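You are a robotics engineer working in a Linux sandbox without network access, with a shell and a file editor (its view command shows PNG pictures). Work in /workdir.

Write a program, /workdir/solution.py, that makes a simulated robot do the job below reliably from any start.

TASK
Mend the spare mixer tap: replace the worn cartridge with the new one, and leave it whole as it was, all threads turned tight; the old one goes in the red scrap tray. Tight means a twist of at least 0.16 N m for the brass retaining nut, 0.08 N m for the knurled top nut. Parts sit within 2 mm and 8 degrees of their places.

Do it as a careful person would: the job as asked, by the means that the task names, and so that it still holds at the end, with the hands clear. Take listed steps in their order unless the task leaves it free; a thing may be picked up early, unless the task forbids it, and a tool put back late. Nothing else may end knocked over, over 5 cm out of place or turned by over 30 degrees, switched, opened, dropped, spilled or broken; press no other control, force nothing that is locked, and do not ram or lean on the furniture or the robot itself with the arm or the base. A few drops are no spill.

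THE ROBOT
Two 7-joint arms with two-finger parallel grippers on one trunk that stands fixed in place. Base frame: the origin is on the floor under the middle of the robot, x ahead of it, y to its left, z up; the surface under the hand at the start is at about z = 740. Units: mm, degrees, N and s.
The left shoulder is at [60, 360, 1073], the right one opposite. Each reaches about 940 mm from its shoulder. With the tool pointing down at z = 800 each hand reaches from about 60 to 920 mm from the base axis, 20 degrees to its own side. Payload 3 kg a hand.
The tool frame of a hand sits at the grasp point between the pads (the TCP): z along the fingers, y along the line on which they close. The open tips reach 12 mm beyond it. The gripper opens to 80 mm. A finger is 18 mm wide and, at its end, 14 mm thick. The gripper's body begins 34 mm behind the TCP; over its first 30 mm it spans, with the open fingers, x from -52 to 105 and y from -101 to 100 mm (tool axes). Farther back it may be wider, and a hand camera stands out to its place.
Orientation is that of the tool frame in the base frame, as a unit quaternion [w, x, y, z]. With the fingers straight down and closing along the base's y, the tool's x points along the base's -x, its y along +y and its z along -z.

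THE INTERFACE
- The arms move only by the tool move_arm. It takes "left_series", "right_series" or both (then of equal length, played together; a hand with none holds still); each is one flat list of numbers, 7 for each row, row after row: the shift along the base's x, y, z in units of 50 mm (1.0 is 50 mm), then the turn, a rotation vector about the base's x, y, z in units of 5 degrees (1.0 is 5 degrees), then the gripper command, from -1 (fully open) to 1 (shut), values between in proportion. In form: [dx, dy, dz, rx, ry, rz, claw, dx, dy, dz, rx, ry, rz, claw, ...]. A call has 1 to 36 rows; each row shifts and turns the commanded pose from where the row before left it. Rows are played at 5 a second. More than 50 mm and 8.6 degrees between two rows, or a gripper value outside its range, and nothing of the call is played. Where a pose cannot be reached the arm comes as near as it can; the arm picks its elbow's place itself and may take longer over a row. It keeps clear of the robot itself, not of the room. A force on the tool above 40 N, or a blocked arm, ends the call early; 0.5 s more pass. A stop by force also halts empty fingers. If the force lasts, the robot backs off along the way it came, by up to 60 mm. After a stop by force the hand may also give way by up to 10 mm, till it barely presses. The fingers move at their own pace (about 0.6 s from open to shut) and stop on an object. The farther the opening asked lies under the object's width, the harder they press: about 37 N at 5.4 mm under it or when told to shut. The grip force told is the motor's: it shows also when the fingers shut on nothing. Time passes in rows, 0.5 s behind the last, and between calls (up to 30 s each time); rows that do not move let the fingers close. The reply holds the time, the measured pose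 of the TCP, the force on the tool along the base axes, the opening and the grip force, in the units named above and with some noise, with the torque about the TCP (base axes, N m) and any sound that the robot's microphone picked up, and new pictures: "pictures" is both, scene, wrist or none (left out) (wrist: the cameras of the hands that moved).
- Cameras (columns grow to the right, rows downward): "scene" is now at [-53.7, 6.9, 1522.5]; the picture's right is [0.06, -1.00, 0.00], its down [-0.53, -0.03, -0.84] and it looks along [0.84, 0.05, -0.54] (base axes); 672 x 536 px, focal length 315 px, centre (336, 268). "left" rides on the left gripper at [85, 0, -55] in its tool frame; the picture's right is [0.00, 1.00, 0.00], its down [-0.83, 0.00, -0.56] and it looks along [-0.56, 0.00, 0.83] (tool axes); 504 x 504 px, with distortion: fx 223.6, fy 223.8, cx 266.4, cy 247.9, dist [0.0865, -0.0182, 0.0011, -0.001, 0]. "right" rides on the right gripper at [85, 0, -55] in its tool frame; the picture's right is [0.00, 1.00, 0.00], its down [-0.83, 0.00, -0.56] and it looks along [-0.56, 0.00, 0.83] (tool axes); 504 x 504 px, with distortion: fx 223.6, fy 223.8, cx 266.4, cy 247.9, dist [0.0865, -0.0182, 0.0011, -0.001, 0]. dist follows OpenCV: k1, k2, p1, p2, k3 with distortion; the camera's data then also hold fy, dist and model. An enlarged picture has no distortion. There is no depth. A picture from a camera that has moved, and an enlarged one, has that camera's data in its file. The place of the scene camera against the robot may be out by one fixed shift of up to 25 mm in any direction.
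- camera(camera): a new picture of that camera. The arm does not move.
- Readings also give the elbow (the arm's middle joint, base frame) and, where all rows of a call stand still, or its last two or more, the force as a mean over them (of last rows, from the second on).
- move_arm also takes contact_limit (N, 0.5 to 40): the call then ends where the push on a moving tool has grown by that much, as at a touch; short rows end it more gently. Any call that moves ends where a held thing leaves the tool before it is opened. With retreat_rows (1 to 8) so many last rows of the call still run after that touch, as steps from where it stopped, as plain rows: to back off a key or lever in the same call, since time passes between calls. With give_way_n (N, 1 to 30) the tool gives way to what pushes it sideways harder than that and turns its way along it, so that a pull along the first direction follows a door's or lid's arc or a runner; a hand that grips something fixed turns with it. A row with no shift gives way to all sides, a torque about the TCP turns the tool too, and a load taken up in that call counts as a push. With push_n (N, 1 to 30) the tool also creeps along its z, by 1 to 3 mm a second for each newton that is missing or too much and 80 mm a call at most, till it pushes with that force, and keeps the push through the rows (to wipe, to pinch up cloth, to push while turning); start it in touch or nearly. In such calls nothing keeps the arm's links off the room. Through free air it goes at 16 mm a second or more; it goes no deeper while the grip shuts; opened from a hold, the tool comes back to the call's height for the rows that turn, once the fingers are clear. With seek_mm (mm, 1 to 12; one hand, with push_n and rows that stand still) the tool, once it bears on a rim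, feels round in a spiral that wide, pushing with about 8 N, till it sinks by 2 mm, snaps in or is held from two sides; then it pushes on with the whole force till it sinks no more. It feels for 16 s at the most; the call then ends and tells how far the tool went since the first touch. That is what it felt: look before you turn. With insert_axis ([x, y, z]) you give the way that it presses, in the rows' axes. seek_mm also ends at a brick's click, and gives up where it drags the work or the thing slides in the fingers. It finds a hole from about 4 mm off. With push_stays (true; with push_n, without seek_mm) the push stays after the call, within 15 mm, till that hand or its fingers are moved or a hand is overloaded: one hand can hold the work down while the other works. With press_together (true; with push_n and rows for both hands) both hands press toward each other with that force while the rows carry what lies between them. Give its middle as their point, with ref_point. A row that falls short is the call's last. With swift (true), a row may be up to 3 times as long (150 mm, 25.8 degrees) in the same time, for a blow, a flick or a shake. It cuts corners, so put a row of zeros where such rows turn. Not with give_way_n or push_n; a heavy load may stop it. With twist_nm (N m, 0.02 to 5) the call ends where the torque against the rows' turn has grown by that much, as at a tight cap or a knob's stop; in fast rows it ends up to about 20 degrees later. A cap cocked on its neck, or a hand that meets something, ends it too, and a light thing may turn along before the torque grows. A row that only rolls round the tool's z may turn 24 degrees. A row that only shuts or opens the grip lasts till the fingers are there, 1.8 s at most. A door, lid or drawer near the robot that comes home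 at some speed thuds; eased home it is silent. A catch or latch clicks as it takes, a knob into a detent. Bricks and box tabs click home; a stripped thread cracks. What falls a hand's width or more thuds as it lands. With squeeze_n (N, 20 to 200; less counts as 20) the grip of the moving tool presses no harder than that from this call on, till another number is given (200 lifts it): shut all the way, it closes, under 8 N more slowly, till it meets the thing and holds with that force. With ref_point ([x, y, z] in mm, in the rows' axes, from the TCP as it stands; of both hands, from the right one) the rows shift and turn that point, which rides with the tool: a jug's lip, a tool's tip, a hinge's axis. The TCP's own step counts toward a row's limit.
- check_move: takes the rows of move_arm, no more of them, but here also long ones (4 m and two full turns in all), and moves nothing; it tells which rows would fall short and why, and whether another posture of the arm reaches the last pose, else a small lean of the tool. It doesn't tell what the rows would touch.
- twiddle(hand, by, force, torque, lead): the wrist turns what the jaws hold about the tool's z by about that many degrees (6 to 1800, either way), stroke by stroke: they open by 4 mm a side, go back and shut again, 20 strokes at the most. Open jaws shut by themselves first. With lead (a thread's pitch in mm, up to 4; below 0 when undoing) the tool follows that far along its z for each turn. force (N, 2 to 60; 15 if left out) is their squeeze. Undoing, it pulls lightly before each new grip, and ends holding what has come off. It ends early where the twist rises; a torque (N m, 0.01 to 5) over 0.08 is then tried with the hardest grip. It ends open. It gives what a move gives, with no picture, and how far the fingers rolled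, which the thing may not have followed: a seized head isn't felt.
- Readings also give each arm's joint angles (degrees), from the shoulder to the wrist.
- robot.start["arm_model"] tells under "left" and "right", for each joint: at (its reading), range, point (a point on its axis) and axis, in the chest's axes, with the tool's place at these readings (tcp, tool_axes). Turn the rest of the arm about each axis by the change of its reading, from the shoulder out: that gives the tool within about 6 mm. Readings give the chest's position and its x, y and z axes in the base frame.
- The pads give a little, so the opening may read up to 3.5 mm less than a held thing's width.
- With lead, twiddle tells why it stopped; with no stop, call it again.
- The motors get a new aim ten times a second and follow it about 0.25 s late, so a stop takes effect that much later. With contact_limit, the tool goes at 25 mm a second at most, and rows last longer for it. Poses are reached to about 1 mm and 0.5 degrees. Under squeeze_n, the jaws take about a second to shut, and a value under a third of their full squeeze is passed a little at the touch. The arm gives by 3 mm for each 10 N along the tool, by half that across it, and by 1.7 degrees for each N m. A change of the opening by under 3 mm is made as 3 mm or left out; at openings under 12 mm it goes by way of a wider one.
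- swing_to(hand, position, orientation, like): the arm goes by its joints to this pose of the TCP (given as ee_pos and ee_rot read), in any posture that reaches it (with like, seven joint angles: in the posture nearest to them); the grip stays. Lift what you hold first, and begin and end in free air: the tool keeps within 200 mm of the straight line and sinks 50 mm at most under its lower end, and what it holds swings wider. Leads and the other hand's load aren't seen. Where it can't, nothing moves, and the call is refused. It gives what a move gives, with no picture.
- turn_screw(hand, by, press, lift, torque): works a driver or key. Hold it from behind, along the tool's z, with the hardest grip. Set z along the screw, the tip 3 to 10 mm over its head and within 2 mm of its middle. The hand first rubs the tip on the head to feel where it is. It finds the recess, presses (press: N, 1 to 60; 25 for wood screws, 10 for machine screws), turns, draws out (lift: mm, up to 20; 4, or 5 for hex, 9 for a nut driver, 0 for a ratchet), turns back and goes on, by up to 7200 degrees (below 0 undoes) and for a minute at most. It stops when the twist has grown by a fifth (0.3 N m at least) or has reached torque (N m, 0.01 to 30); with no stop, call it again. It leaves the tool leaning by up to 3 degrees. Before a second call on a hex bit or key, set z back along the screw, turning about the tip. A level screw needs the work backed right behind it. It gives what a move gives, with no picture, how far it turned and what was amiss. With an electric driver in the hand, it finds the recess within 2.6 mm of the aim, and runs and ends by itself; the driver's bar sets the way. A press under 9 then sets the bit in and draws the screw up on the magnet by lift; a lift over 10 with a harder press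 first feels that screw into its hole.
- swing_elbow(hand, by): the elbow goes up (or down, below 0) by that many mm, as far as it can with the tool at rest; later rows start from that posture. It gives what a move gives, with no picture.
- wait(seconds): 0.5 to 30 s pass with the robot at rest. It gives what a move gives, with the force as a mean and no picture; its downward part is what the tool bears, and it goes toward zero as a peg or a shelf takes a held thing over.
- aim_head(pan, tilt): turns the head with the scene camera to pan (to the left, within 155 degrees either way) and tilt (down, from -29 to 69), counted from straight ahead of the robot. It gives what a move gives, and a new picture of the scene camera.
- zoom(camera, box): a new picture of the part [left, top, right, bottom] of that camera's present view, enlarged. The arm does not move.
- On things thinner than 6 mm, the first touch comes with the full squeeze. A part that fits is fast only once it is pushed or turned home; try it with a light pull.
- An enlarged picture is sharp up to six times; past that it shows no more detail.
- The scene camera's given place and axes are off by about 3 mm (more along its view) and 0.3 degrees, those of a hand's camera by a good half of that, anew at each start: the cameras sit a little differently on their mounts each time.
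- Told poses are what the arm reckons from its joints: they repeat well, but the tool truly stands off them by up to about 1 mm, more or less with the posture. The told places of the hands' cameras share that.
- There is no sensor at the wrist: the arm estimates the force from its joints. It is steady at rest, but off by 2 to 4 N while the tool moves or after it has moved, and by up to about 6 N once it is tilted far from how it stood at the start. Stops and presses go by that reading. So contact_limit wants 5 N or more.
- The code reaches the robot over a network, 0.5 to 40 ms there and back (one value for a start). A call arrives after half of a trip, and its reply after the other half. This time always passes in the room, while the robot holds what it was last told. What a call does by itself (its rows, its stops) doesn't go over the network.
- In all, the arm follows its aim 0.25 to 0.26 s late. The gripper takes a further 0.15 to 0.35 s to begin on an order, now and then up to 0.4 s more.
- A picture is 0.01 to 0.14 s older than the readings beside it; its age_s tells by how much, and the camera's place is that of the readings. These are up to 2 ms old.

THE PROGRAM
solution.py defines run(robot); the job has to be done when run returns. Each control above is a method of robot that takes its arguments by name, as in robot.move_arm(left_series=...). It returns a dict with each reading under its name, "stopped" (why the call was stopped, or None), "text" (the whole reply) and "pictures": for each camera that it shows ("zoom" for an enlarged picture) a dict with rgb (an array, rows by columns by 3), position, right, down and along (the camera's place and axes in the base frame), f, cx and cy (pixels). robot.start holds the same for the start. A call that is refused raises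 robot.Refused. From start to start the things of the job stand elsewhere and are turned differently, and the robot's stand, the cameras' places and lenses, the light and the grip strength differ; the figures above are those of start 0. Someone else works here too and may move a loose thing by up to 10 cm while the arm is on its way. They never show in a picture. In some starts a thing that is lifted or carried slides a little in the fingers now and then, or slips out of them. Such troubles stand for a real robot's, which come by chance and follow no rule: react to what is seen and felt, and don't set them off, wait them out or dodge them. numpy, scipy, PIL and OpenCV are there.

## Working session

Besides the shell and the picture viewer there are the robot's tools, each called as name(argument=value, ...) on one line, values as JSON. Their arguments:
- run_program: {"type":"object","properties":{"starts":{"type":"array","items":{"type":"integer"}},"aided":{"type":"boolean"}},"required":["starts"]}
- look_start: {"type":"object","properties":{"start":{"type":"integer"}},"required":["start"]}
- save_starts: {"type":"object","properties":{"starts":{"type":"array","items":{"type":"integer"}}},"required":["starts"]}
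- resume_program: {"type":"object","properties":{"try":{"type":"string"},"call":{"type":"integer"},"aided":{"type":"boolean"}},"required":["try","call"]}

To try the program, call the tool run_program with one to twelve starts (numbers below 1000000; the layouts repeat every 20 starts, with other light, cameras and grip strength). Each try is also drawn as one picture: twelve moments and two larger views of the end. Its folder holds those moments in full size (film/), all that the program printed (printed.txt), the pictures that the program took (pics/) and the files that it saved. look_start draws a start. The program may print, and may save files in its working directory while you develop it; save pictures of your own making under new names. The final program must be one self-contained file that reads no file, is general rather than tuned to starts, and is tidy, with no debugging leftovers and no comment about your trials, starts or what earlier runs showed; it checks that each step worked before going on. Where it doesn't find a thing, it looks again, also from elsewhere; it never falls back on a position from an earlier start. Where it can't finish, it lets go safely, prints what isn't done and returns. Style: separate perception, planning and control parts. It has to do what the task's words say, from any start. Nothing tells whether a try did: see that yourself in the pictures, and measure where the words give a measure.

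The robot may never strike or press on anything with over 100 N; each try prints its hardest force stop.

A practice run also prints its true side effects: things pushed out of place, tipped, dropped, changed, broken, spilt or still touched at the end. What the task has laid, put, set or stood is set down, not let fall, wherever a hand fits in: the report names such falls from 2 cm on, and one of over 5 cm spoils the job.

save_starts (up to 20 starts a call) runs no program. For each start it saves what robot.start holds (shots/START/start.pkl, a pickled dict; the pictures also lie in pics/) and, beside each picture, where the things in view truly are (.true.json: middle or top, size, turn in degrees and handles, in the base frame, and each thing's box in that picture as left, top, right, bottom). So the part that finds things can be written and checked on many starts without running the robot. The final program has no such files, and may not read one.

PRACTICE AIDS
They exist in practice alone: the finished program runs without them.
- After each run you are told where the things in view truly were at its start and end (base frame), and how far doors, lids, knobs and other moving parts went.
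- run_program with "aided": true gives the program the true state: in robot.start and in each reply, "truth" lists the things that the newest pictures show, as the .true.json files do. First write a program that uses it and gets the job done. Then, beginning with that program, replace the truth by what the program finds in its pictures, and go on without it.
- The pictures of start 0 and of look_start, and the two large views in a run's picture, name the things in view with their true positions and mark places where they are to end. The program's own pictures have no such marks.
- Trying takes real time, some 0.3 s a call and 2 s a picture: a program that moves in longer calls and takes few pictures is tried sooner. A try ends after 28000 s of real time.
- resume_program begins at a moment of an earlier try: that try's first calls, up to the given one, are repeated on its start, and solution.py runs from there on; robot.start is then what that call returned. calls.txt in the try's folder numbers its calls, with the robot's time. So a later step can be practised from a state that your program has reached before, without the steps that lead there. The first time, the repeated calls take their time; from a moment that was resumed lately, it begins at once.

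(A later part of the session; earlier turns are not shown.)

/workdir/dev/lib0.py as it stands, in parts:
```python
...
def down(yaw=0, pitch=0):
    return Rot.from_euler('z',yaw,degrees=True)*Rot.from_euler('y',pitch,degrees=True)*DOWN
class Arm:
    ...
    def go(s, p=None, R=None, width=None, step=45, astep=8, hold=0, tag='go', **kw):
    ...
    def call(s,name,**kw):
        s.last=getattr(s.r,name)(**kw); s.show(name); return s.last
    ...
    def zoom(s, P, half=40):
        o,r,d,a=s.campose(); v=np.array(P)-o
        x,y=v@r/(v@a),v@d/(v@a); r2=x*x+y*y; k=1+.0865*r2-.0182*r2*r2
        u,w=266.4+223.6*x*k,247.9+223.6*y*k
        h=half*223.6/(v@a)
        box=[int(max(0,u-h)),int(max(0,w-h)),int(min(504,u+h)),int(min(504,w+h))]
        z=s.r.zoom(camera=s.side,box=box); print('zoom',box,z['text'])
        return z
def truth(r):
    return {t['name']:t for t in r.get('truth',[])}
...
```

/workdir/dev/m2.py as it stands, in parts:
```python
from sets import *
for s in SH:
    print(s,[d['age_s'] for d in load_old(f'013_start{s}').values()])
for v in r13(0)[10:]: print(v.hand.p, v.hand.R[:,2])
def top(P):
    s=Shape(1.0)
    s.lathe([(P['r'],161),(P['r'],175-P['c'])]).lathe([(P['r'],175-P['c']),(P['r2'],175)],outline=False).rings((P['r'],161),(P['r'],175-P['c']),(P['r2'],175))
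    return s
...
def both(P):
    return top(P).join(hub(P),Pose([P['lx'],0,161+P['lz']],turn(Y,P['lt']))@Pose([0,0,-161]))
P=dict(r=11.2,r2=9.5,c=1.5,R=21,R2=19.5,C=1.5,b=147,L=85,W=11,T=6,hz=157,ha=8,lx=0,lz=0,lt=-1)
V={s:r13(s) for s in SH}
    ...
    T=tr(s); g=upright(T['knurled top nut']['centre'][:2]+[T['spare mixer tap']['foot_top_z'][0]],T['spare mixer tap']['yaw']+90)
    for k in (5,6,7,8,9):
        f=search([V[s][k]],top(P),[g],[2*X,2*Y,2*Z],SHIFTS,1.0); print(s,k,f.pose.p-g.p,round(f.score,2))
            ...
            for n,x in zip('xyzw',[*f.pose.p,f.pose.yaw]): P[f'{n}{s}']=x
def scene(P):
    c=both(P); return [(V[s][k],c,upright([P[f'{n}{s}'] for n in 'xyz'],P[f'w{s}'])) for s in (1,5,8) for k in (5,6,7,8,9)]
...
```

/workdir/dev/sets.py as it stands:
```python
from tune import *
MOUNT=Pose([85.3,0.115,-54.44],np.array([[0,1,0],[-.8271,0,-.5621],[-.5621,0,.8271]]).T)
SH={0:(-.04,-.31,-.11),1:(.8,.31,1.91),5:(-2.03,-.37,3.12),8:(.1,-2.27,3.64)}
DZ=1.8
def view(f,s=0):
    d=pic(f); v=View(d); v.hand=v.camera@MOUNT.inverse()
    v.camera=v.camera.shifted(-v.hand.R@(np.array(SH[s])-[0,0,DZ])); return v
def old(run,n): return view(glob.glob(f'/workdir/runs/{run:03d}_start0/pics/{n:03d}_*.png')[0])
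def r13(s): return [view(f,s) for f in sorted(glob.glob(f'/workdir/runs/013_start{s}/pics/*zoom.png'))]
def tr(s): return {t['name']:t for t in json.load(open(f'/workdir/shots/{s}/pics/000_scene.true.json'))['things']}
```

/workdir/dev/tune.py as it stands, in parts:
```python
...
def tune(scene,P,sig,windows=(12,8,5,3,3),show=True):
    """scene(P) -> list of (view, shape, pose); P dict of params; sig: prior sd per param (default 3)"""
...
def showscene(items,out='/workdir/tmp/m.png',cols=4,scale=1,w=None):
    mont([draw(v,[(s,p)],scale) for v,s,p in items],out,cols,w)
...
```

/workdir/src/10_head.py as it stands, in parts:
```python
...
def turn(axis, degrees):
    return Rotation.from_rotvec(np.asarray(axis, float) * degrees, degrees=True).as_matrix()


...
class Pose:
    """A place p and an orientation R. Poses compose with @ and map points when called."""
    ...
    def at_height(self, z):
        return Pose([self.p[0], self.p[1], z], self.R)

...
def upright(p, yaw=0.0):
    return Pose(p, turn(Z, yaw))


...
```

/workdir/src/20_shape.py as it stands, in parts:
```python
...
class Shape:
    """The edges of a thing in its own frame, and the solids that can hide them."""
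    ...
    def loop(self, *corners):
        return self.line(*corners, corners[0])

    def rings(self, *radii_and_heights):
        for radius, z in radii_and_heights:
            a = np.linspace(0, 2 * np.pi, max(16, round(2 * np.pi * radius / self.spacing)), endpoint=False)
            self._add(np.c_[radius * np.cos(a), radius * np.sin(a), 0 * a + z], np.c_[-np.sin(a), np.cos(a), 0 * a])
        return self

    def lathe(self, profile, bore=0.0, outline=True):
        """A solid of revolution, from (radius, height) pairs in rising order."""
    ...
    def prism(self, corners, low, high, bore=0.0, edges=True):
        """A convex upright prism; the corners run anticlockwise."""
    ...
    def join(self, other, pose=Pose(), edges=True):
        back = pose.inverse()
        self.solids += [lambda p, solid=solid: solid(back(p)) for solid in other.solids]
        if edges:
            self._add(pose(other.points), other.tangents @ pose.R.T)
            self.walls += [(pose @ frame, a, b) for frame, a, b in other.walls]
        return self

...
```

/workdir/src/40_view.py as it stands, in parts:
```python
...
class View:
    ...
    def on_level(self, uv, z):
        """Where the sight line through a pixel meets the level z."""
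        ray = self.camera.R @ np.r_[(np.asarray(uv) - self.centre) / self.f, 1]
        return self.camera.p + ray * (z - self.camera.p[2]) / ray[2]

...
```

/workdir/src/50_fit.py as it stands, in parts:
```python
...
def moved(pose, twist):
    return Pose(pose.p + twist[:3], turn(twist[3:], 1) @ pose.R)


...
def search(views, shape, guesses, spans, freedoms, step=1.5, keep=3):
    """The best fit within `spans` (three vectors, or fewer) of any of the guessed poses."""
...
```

View /workdir/tmp/m.png

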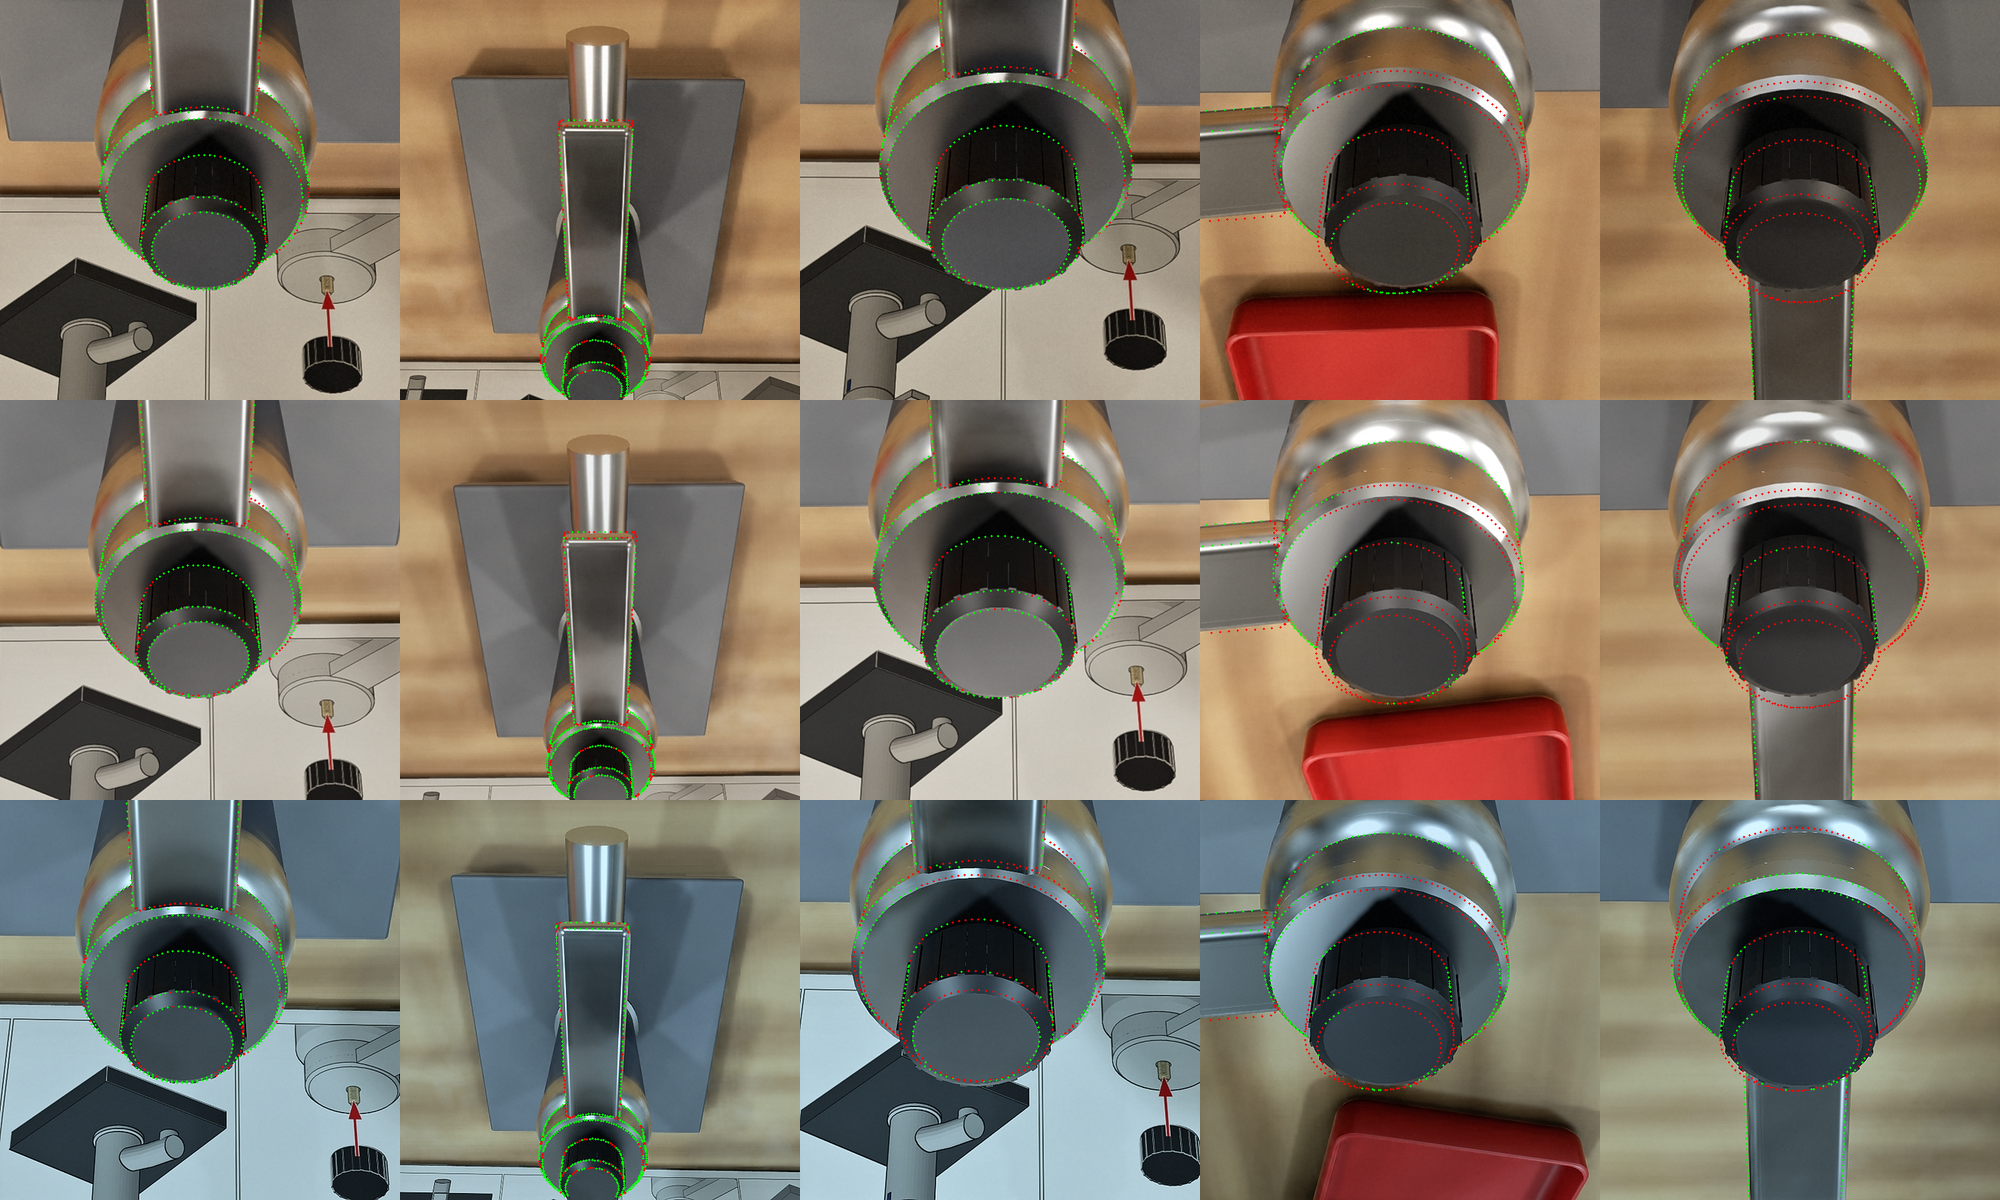

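```bash
cd /workdir/dev && python3 - <<'EOF'
s=open('m2.py').read()
s=s.replace("P=dict(r=11.2,r2=9.5,c=1.5,R=21,R2=19.5,C=1.5,b=147,L=85,W=11,T=6,hz=157,ha=8,lx=0,lz=0,lt=-1)","P=dict(r=11.5,r2=9.5,c=1.5,R=21,R2=19.5,C=1.5,b=147,L=85,W=9.7,T=6,hz=157,ha=8,lx=0,lz=0,lt=-2)")
a=s.index("    for k in (5,6,7,8,9):"); b=s.index("def scene")
s=s[:a]+"""    f=search(V[s][7:10],top(P),[g],[2*X,2*Y,2*Z],SHIFTS,.5); print(s,f.pose.p-g.p,round(f.score,2))
    for n,x in zip('xyzw',[*f.pose.p,f.pose.yaw]): P[f'{n}{s}']=x
"""+s[b:]
s+="""
for s in SH:
    T=tr(s); g=upright(T['knurled top nut']['centre'][:2]+[T['spare mixer tap']['foot_top_z'][0]],T['spare mixer tap']['yaw']+90)
    for k in (5,6,7,8,9):
        f=search([V[s][k]],both(R),[g],[2*X,2*Y,2*Z],SHIFTS+[TURN_Z],1.0); print(s,k,f.pose.p-g.p,round(f.pose.yaw-g.yaw,1),round(f.score,2))
"""
open('m2.py','w').write(s)
EOF
time python3 m2.py | tail -25
```

```text
0 [ 0.71  0.42 -0.32] 0.72
1 [-0.01  0.5  -1.21] 0.72
5 [ 0.47 -0.02 -0.98] 0.73
8 [-0.41 -1.49 -0.9 ] 0.55
{'r': 11.74, 'r2': 9.57, 'c': 1.82, 'R': 20.95, 'R2': 19.52, 'C': 1.8, 'b': 147.38, 'L': 83.87, 'W': 9.44, 'T': 5.31, 'hz': 156.97, 'ha': 6.78, 'lx': -0.25, 'lz': 0.08, 'lt': -1.68, 'x0': 824.71, 'y0': 118.42, 'z0': 738.68, 'w0': -3.0, 'x1': 733.95, 'y1': 178.46, 'z1': 733.92, 'w1': 6.89, 'x5': 815.43, 'y5': 113.87, 'z5': 747.34, 'w5': -2.1, 'x8': 697.57, 'y8': 69.6, 'z8': 743.74, 'w8': -2.44} rms 1.33 inl 0.61
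0 5 [ 0.43  0.63 -0.52] -0.2 0.78
0 6 [ 1.09  0.68 -1.29] -0.2 0.67
0 7 [0.53 0.28 0.19] 0.0 0.86
0 8 [ 0.73 -0.05 -0.8 ] -0.4 0.85
0 9 [ 0.25  0.14 -0.41] 0.2 0.88
1 5 [ 0.04  0.47 -1.32] -0.0 0.77
1 6 [ 0.04  0.51 -1.21] -0.2 0.7
1 7 [-0.03  0.38 -0.9 ] 0.1 0.82
1 8 [-0.08  0.48 -1.1 ] -0.4 0.81
1 9 [-0.23  0.49 -1.29] -0.8 0.86
5 5 [ 0.52 -0.25 -0.51] 0.1 0.77
5 6 [ 1.26 -0.31 -1.48] -0.3 0.73
5 7 [ 0.44 -0.16 -0.71] -0.0 0.83
5 8 [ 0.24 -0.06 -0.6 ] 0.3 0.87
5 9 [ 0.41  0.41 -1.  ] 0.8 0.88
8 5 [-0.63 -1.29 -1.32] -0.3 0.8
8 6 [-0.7  -1.29 -1.23] -0.5 0.72
8 7 [-0.49 -1.55 -0.34] -0.2 0.82
8 8 [-0.36 -1.2  -1.33] -0.7 0.83
8 9 [-0.56 -2.05 -0.59] -0.3 0.9
real	0m9.059s
user	0m9.753s
sys	0m0.271s
```

View /workdir/tmp/m.png

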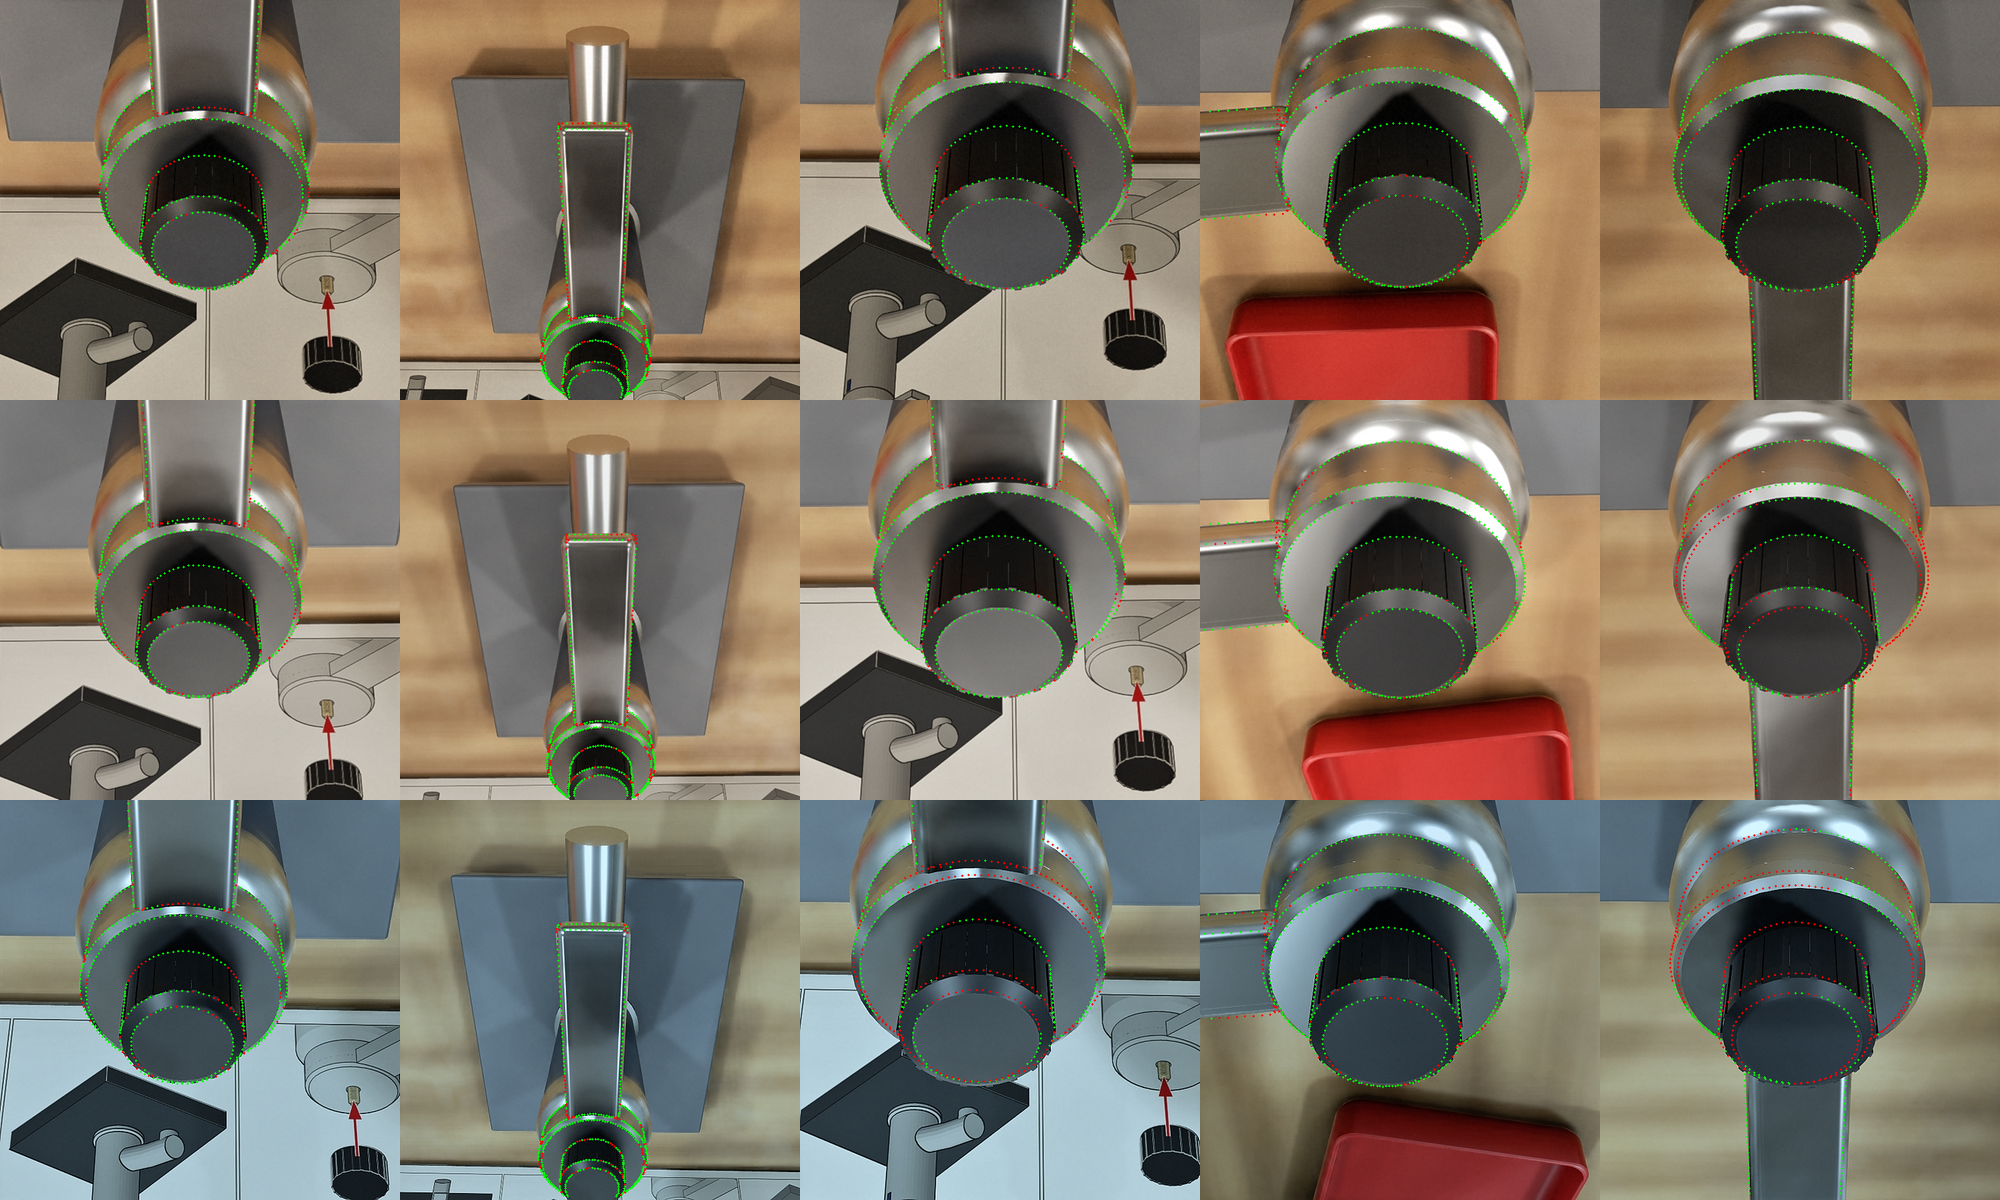

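```bash
cd /workdir/dev && sed -i 's/^DZ=1.8/DZ=1.4/' sets.py && cat > m3.py <<'EOF'
from sets import *
A=np.array([824.5,118.4,739]); YAW=-3
def fit_multi(make,P,items,span=3,free=SHIFTS,out=None):
    sig={}; G=[]
    for i,(v,g) in enumerate(items):
        f=search([v],make(P),[g],[span*X,span*Y],[SHIFT_X,SHIFT_Y,TURN_Z],1.0); print(i,f.pose.p-g.p,round(f.pose.yaw,1),round(f.score,2)); G.append(f.pose)
        for n in 'xyzabc': P[f'_{n}{i}']=0; sig[f'_{n}{i}']=dict(z=.3,a=.3,b=.3).get(n,1)
    def scene(P):
        c=make(P); return [(v,c,moved(G[i],np.array([P[f'_{n}{i}'] for n in 'xyzabc']))) for i,(v,g) in enumerate(items)]
    R=tune(scene,P,sig,(12,12,8,8,5,3,3),show=False); print({k:round(float(v),2) for k,v in R.items() if k[0]!='_'})
    for (v,c,p),(_,g) in zip(scene(R),items): print('   ',p.p-g.p,round(p.tilt,1))
    return scene(R)
def dome(P):
    s=Shape(1.0); R=P['R']
    s.lathe([(R,0),(R,P['h']),(R-1.5,P['h']+3.5),(P['r3'],17),(14,18)],bore=P['r'],outline=False).rings((P['r'],18),(R,0))
    s.walls+=[(Pose(),(R,0),(R,P['h']))]
    return s
def hexa(a): return [(a/np.cos(np.pi/6)*np.cos(t),a/np.cos(np.pi/6)*np.sin(t)) for t in np.arange(6)*np.pi/3]
def brass(P):
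    return Shape(1.0).prism(hexa(P['a']),P['h'],17,bore=P['r']).rings((P['r'],17))
def body(P):
    return Shape(1.0).lathe([(P['R'],60),(P['R'],128)],bore=P['r']).rings((P['R'],128),(P['r'],128))
if __name__=='__main__':
    S=[]
    def tab(v): return upright(v.on_level([252,252],748)-[0,0,9],v.hand.yaw)
    S+=fit_multi(dome,dict(R=24.5,h=10,r3=19,r=13),[(old(6,75),upright(A+128.5*Z)),(old(6,78),upright(A+128.5*Z)),(old(6,89),tab(old(6,89))),(old(6,85),upright(old(6,85).hand.at_height(739).p))],span=6)
    S+=fit_multi(brass,dict(a=19,h=6,r=13.5),[(old(6,n),upright(A+123*Z,YAW)) for n in (92,94,97)]+[(old(8,150),tab(old(8,150)))],span=6)
    S+=fit_multi(body,dict(R=24,r=20.5),[(old(8,n),upright(A,YAW)) for n in (154,166,184,186)])
    showscene(S,cols=4,w=480)
EOF
time python3 m3.py
```

```text
0 [-0.07  0.16  0.  ] -0.9 0.7
1 [0.13 0.11 0.  ] 0.1 0.44
2 [ 5.73 -0.04  0.  ] -3.1 0.69
3 [0.69 0.01 0.  ] -0.0 0.85
{'R': 24.5, 'h': 10.0, 'r3': 19.0, 'r': 12.5}
    [-0.15  0.15 -0.29] 0.2
    [-0.07  0.1  -0.16] 0.1
    [ 5.89 -0.05  0.23] 0.1
    [0.43 0.03 0.43] 0.1
0 [ 1.33 -0.29  0.  ] -3.5 0.83
1 [-2.58  1.19  0.  ] -3.3 0.53
2 [-0.05 -0.65  0.  ] -3.3 0.82
3 [ 3.06 -0.68  0.  ] -3.3 0.52
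{'a': 18.84, 'h': 5.98, 'r': 13.32}
    [ 0.69 -0.26  1.06] 0.3
    [-1.76  0.57 -1.02] 0.2
    [-0.75 -0.61 -0.01] 0.1
    [ 3.28 -0.55 -0.58] 0.2
0 [1.11 0.8  0.  ] -7.1 0.61
1 [-0.42 -0.4   0.  ] -3.1 0.76
2 [ 0.93 -0.38  0.  ] -6.6 0.69
3 [-0.13 -0.11  0.  ] -8.1 0.89
{'R': 24.13, 'r': 20.93}
    [1.26 0.83 0.65] 0.1
    [-0.05 -0.45 -0.26] 0.1
    [ 1.17 -0.42  0.69] 0.1
    [-0.24  0.38 -0.99] 0.1
real	0m3.615s
user	0m4.022s
sys	0m0.082s
```

View /workdir/tmp/m.png

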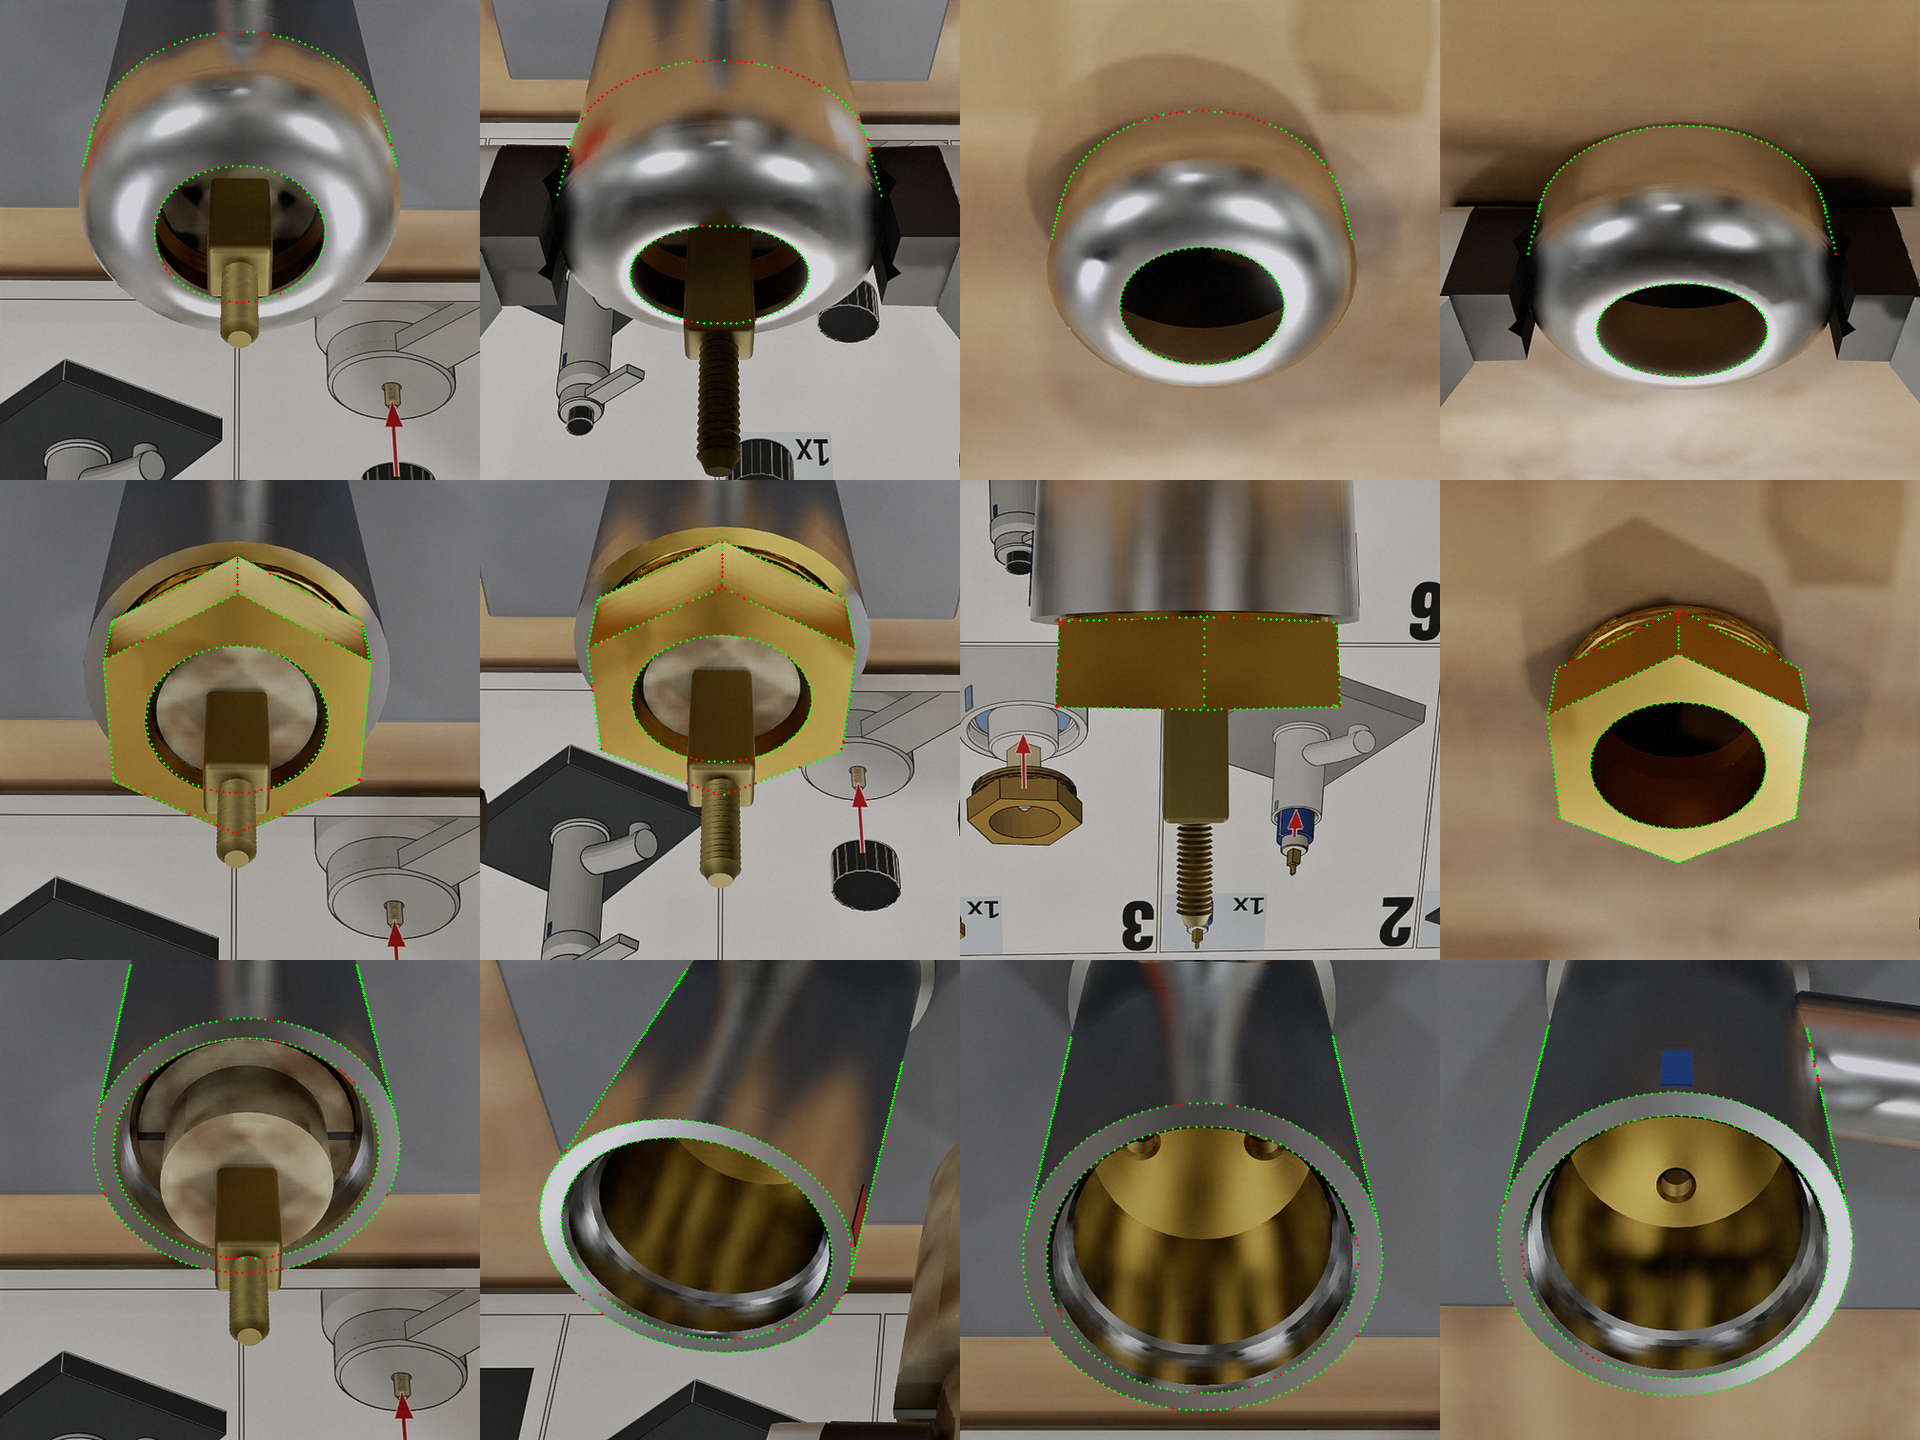

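```bash
cd /workdir && sed -i 's/s.claw = 1 if robot.start\[side+._grip_force.\]>3 else 1-w\/40/s.claw = 1 if robot.start[side+"_grip_force"]>3 else max(-1,1-w\/40)/' dev/lib0.py && cat > dev/t1.py <<'EOF'
up=lambda z: np.array([0,0,z])
def run(robot):
    T=truth(robot.start); L=Arm(robot,'left')
    z0=T['spare mixer tap']['foot_top_z'][0]; yaw=T['spare mixer tap']['yaw']+90
    A=np.array(T['knurled top nut']['centre'][:2]+[z0])
    L.go(A+[-30,0,225],down(yaw))
    for d in ([-20,0,20],[-40,0,0],[0,30,0],[-10,-30,0],[0,0,-8]):
        L.go(A+[0,0,200]+d); L.go(A+[0,0,200]); L.zoom(A+up(165),32)
        for k in range(2):
            L.call('wait',seconds=.5); L.zoom(A+up(165),32)
EOF
cat dev/lib0.py dev/t1.py > solution.py
```

```text
(no output)
```

run_program(starts=[0], aided=true)

```text
start 0: the program ran to its end; ended at 23 s after 36 calls; force stops 0; side effects: none; picture: runs/014_start0/film.png
truly, at the start (base frame, mm): spare mixer tap middle [813.0, 119.0, 803.0], turned -93.0 degrees; new cartridge middle [839.0, 378.0, 785.0], turned -93.0 degrees; tap lever middle [792.0, 120.0, 897.0], turned -93.0 degrees; dome cover middle [824.0, 118.0, 877.0], turned -93.0 degrees; knurled top nut middle [824.0, 118.0, 907.0], turned -93.0 degrees; red scrap tray top [823.0, -185.0, 743.0], turned -68.0 degrees
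truly, at the end (base frame, mm): spare mixer tap middle [813.0, 119.0, 803.0], turned -93.0 degrees; new cartridge middle [839.0, 378.0, 785.0], turned -93.0 degrees; tap lever middle [792.0, 120.0, 897.0], turned -93.0 degrees; dome cover middle [824.0, 118.0, 877.0], turned -93.0 degrees; knurled top nut middle [824.0, 118.0, 907.0], turned -93.0 degrees; red scrap tray top [823.0, -185.0, 743.0], turned -68.0 degrees; leaflet middle [1048.0, 106.0, 872.0], turned -93.0 degrees; spares tray middle [839.0, 378.0, 748.0], turned -93.0 degrees; scrap tray middle [823.0, -185.0, 752.0], turned -68.0 degrees
12] F [0.6, -0.7, -0.9] T [0.04, 0.0, 0.26] w 80.0 g 0.0 []
zoom [208, 226, 325, 343] 4.33 times; it has an f, cx and cy of its own
wait t 10.7 p [823.7 117.8 939. ] e [-3.09  0.11  0.12] F [0.5, -0.6, -1.0] T [0.04, -0.01, 0.26] w 80.0 g 0.1 []
zoom [208, 226, 325, 342] 4.33 times; it has an f, cx and cy of its own
wait t 11.8 p [823.6 117.8 938.9] e [-3.09  0.11  0.12] F [0.5, -0.6, -0.9] T [0.03, -0.01, 0.26] w 80.0 g 0.0 []
zoom [208, 226, 325, 343] 4.33 times; it has an f, cx and cy of its own
go t 12.5 p [823.2 146.8 938.4] e [-3.21  0.11  0.  ] F [-1.3, -0.1, 0.3] T [0.04, -0.26, 0.31] w 80.0 g 0.0 []
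go t 13.4 p [823.6 117.8 938.3] e [-3.09  0.11  0.12] F [0.9, -0.1, -1.1] T [-0.03, 0.13, 0.19] w 80.0 g 0.1 []
zoom [207, 226, 325, 344] 4.30 times; it has an f, cx and cy of its own
wait t 14.4 p [823.8 118.3 938.4] e [-3.09 -0.    0.11] F [1.3, -0.1, -1.1] T [-0.08, 0.18, 0.28] w 80.0 g 0.1 []
zoom [207, 226, 324, 343] 4.33 times; it has an f, cx and cy of its own
wait t 15.4 p [823.7 118.3 938.4] e [-3.09 -0.    0.11] F [1.3, -0.1, -1.0] T [-0.08, 0.18, 0.28] w 80.0 g 0.1 []
zoom [207, 226, 324, 343] 4.33 times; it has an f, cx and cy of its own
go t 16.3 p [814.1  87.1 939.5] e [-3.09 -0.    0.11] F [-0.2, -0.2, -0.2] T [0.04, -0.03, 0.37] w 80.0 g 0.1 []
go t 17.1 p [823.5 118.1 938.6] e [-3.09  0.11  0.12] F [-0.2, 0.4, -0.9] T [-0.11, -0.23, 0.4] w 80.0 g 0.0 []
zoom [207, 226, 324, 343] 4.33 times; it has an f, cx and cy of its own
wait t 18.1 p [823.7 117.9 939. ] e [-3.09  0.11  0.12] F [0.1, 0.5, -0.5] T [-0.07, -0.2, 0.38] w 80.0 g 0.0 []
zoom [208, 226, 324, 342] 4.37 times; it has an f, cx and cy of its own
wait t 19.2 p [823.7 117.9 939. ] e [-3.09  0.11  0.12] F [0.0, 0.4, -0.5] T [-0.05, -0.21, 0.37] w 80.0 g 0.0 []
zoom [208, 226, 324, 342] 4.37 times; it has an f, cx and cy of its own
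go t 19.9 p [823.5 117.7 930.8] e [-3.09  0.11  0.12] F [0.3, 1.0, 0.3] T [-0.22, -0.16, 0.2] w 80.0 g 0.0 []
go t 20.6 p [823.5 118.  938.4] e [-3.09  0.11  0.12] F [0.5, 1.3, 0.1] T [-0.2, 0.06, 0.28] w 80.0 g 0.1 []
zoom [207, 226, 324, 344] 4.33 times; it has an f, cx and cy of its own
wait t 21.7 p [824.  117.8 938.9] e [-3.09 -0.    0.11] F [0.6, 1.1, 0.5] T [-0.22, -0.02, 0.34] w 80.0 g 0.1 []
zoom [208, 225, 325, 342] 4.33 times; it has an f, cx and cy of its own
wait t 22.7 p [824.  117.9 938.9] e [-3.09 -0.    0.11] F [0.5, 1.0, 0.5] T [-0.2, -0.02, 0.35] w 80.0 g 0.1 []
zoom [207, 225, 325, 342] 4.30 times; it has an f, cx and cy of its own
```

```bash
cd /workdir/dev && cat > m4.py <<'EOF'
from sets import *
src=open('m2.py').read(); exec(src[src.index('def top'):src.index('P=dict(')])
R={'r': 11.74, 'r2': 9.57, 'c': 1.82, 'R': 20.95, 'R2': 19.52, 'C': 1.8, 'b': 147.38, 'L': 83.87, 'W': 9.44, 'T': 5.31, 'hz': 156.97, 'ha': 6.78, 'lx': -0.25, 'lz': 0.08, 'lt': -1.68}
g=upright([824,118,739],-3)
for i,f in enumerate(sorted(glob.glob('../runs/014_start0/pics/*zoom.png'))):
    v=view(f); t=search([v],both(R),[g],[2*X,2*Y,2*Z],SHIFTS+[TURN_Z],1.0); print(i%3,v.hand.p-g.p,t.pose.p-g.p,round(t.score,2))
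EOF
python3 m4.py
```

```text
0 [ -0.51   0.02 199.33] [ 0.13  0.98 -1.73] 0.85
1 [ -0.45  -0.06 199.82] [ 0.25  0.57 -0.04] 0.83
2 [ -0.45  -0.05 199.71] [ 0.24  0.56 -0.09] 0.83
0 [ -0.29  -0.15 199.44] [0.59 0.46 0.3 ] 0.84
1 [ -0.26  -0.05 199.8 ] [ 0.27  0.61 -0.09] 0.84
2 [ -0.26  -0.05 199.8 ] [ 0.25  0.62 -0.02] 0.83
0 [ -0.36  -0.03 199.4 ] [-0.17 -0.25 -0.1 ] 0.85
1 [ -0.14   0.38 199.41] [ 0.26  0.62 -0.09] 0.85
2 [ -0.15   0.38 199.41] [ 0.28  0.62 -0.11] 0.82
0 [ -0.63   0.26 199.49] [-0.17  2.03 -0.29] 0.84
1 [ -0.45  -0.11 199.9 ] [ 0.21  0.63 -0.01] 0.85
2 [ -0.46  -0.11 199.8 ] [ 0.23  0.62 -0.08] 0.83
0 [ -0.41   0.15 199.33] [-0.03  0.79 -1.33] 0.86
1 [ -0.25   0.05 199.92] [ 0.26  0.61 -0.13] 0.85
2 [ -0.26   0.05 199.91] [ 0.26  0.61 -0.05] 0.85
```

```bash
cd /workdir/dev && cat > m5.py <<'EOF'
from sets import *
def wide(s): return [view(f,s) for f in sorted(glob.glob(f'/workdir/runs/013_start{s}/pics/*_left.png'))[1:]]+[view(f'/workdir/runs/013_start{s}/pics/002_right.png',0)]
def tap(P):
    a=P['a']; s=Shape(3).box((-a,a),(-a,a),(0,P['h'])).lathe([(24,P['h']),(24,128)]).lathe([(P['fr'],P['h']),(P['fr'],P['fh'])]).rings((P['fr'],P['fh']),(P['fr'],P['h']))
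    sp=Shape(2).lathe([(P['sr'],24),(P['sr'],P['sl'])]).rings((P['sr'],P['sl']))
    s.join(sp,Pose([0,0,P['sz']],turn(Y,P['sa']-90)))
    s.box((-84,0),(-9.5,9.5),(155,168),edges=False).lathe([(24,128),(21,161)],outline=False)
    return s
def rr(a,b,r,z):
    return [(sx*(a-r)+r*np.cos(t),sy*(b-r)+r*np.sin(t),z) for k,(sx,sy) in enumerate(((1,1),(-1,1),(-1,-1),(1,-1))) for t in (k+np.linspace(0,1,4))*np.pi/2]
def tray(P):
    return Shape(3).loop(*rr(P['a'],P['b'],P['r'],25))
if __name__=='__main__':
    P=dict(a=80,h=16,fr=29,fh=22,sr=12,sl=112,sz=60,sa=15)
    G={0:upright([824.25,118.6,739],-3),1:upright([733.95,178.46,734.3],6.9),5:upright([815.43,113.87,747.7],-2.1),8:upright([697.57,69.6,744.1],-2.4)}
    V={s:[r13(s)[6]]+wide(s) for s in SH}
    def scene(P):
        c=tap(P); return [(v,c,G[s]) for s in (0,1,8) for v in V[s]]
    R=tune(lambda P:[x for i,x in enumerate(scene(P)) if i%5!=4],P,dict(sz=10,sa=8,sl=8),(12,12,8,8,5,5,3,3))
    showscene(scene(R),cols=5,w=400)
EOF
time python3 m5.py
```

```text
{'a': 80.5, 'h': 20.54, 'fr': 26.71, 'fh': 23.2, 'sr': 11.81, 'sl': 107.33, 'sz': 60.21, 'sa': 13.61} rms 1.51 inl 0.44
real	0m4.159s
user	0m4.131s
sys	0m0.164s
```

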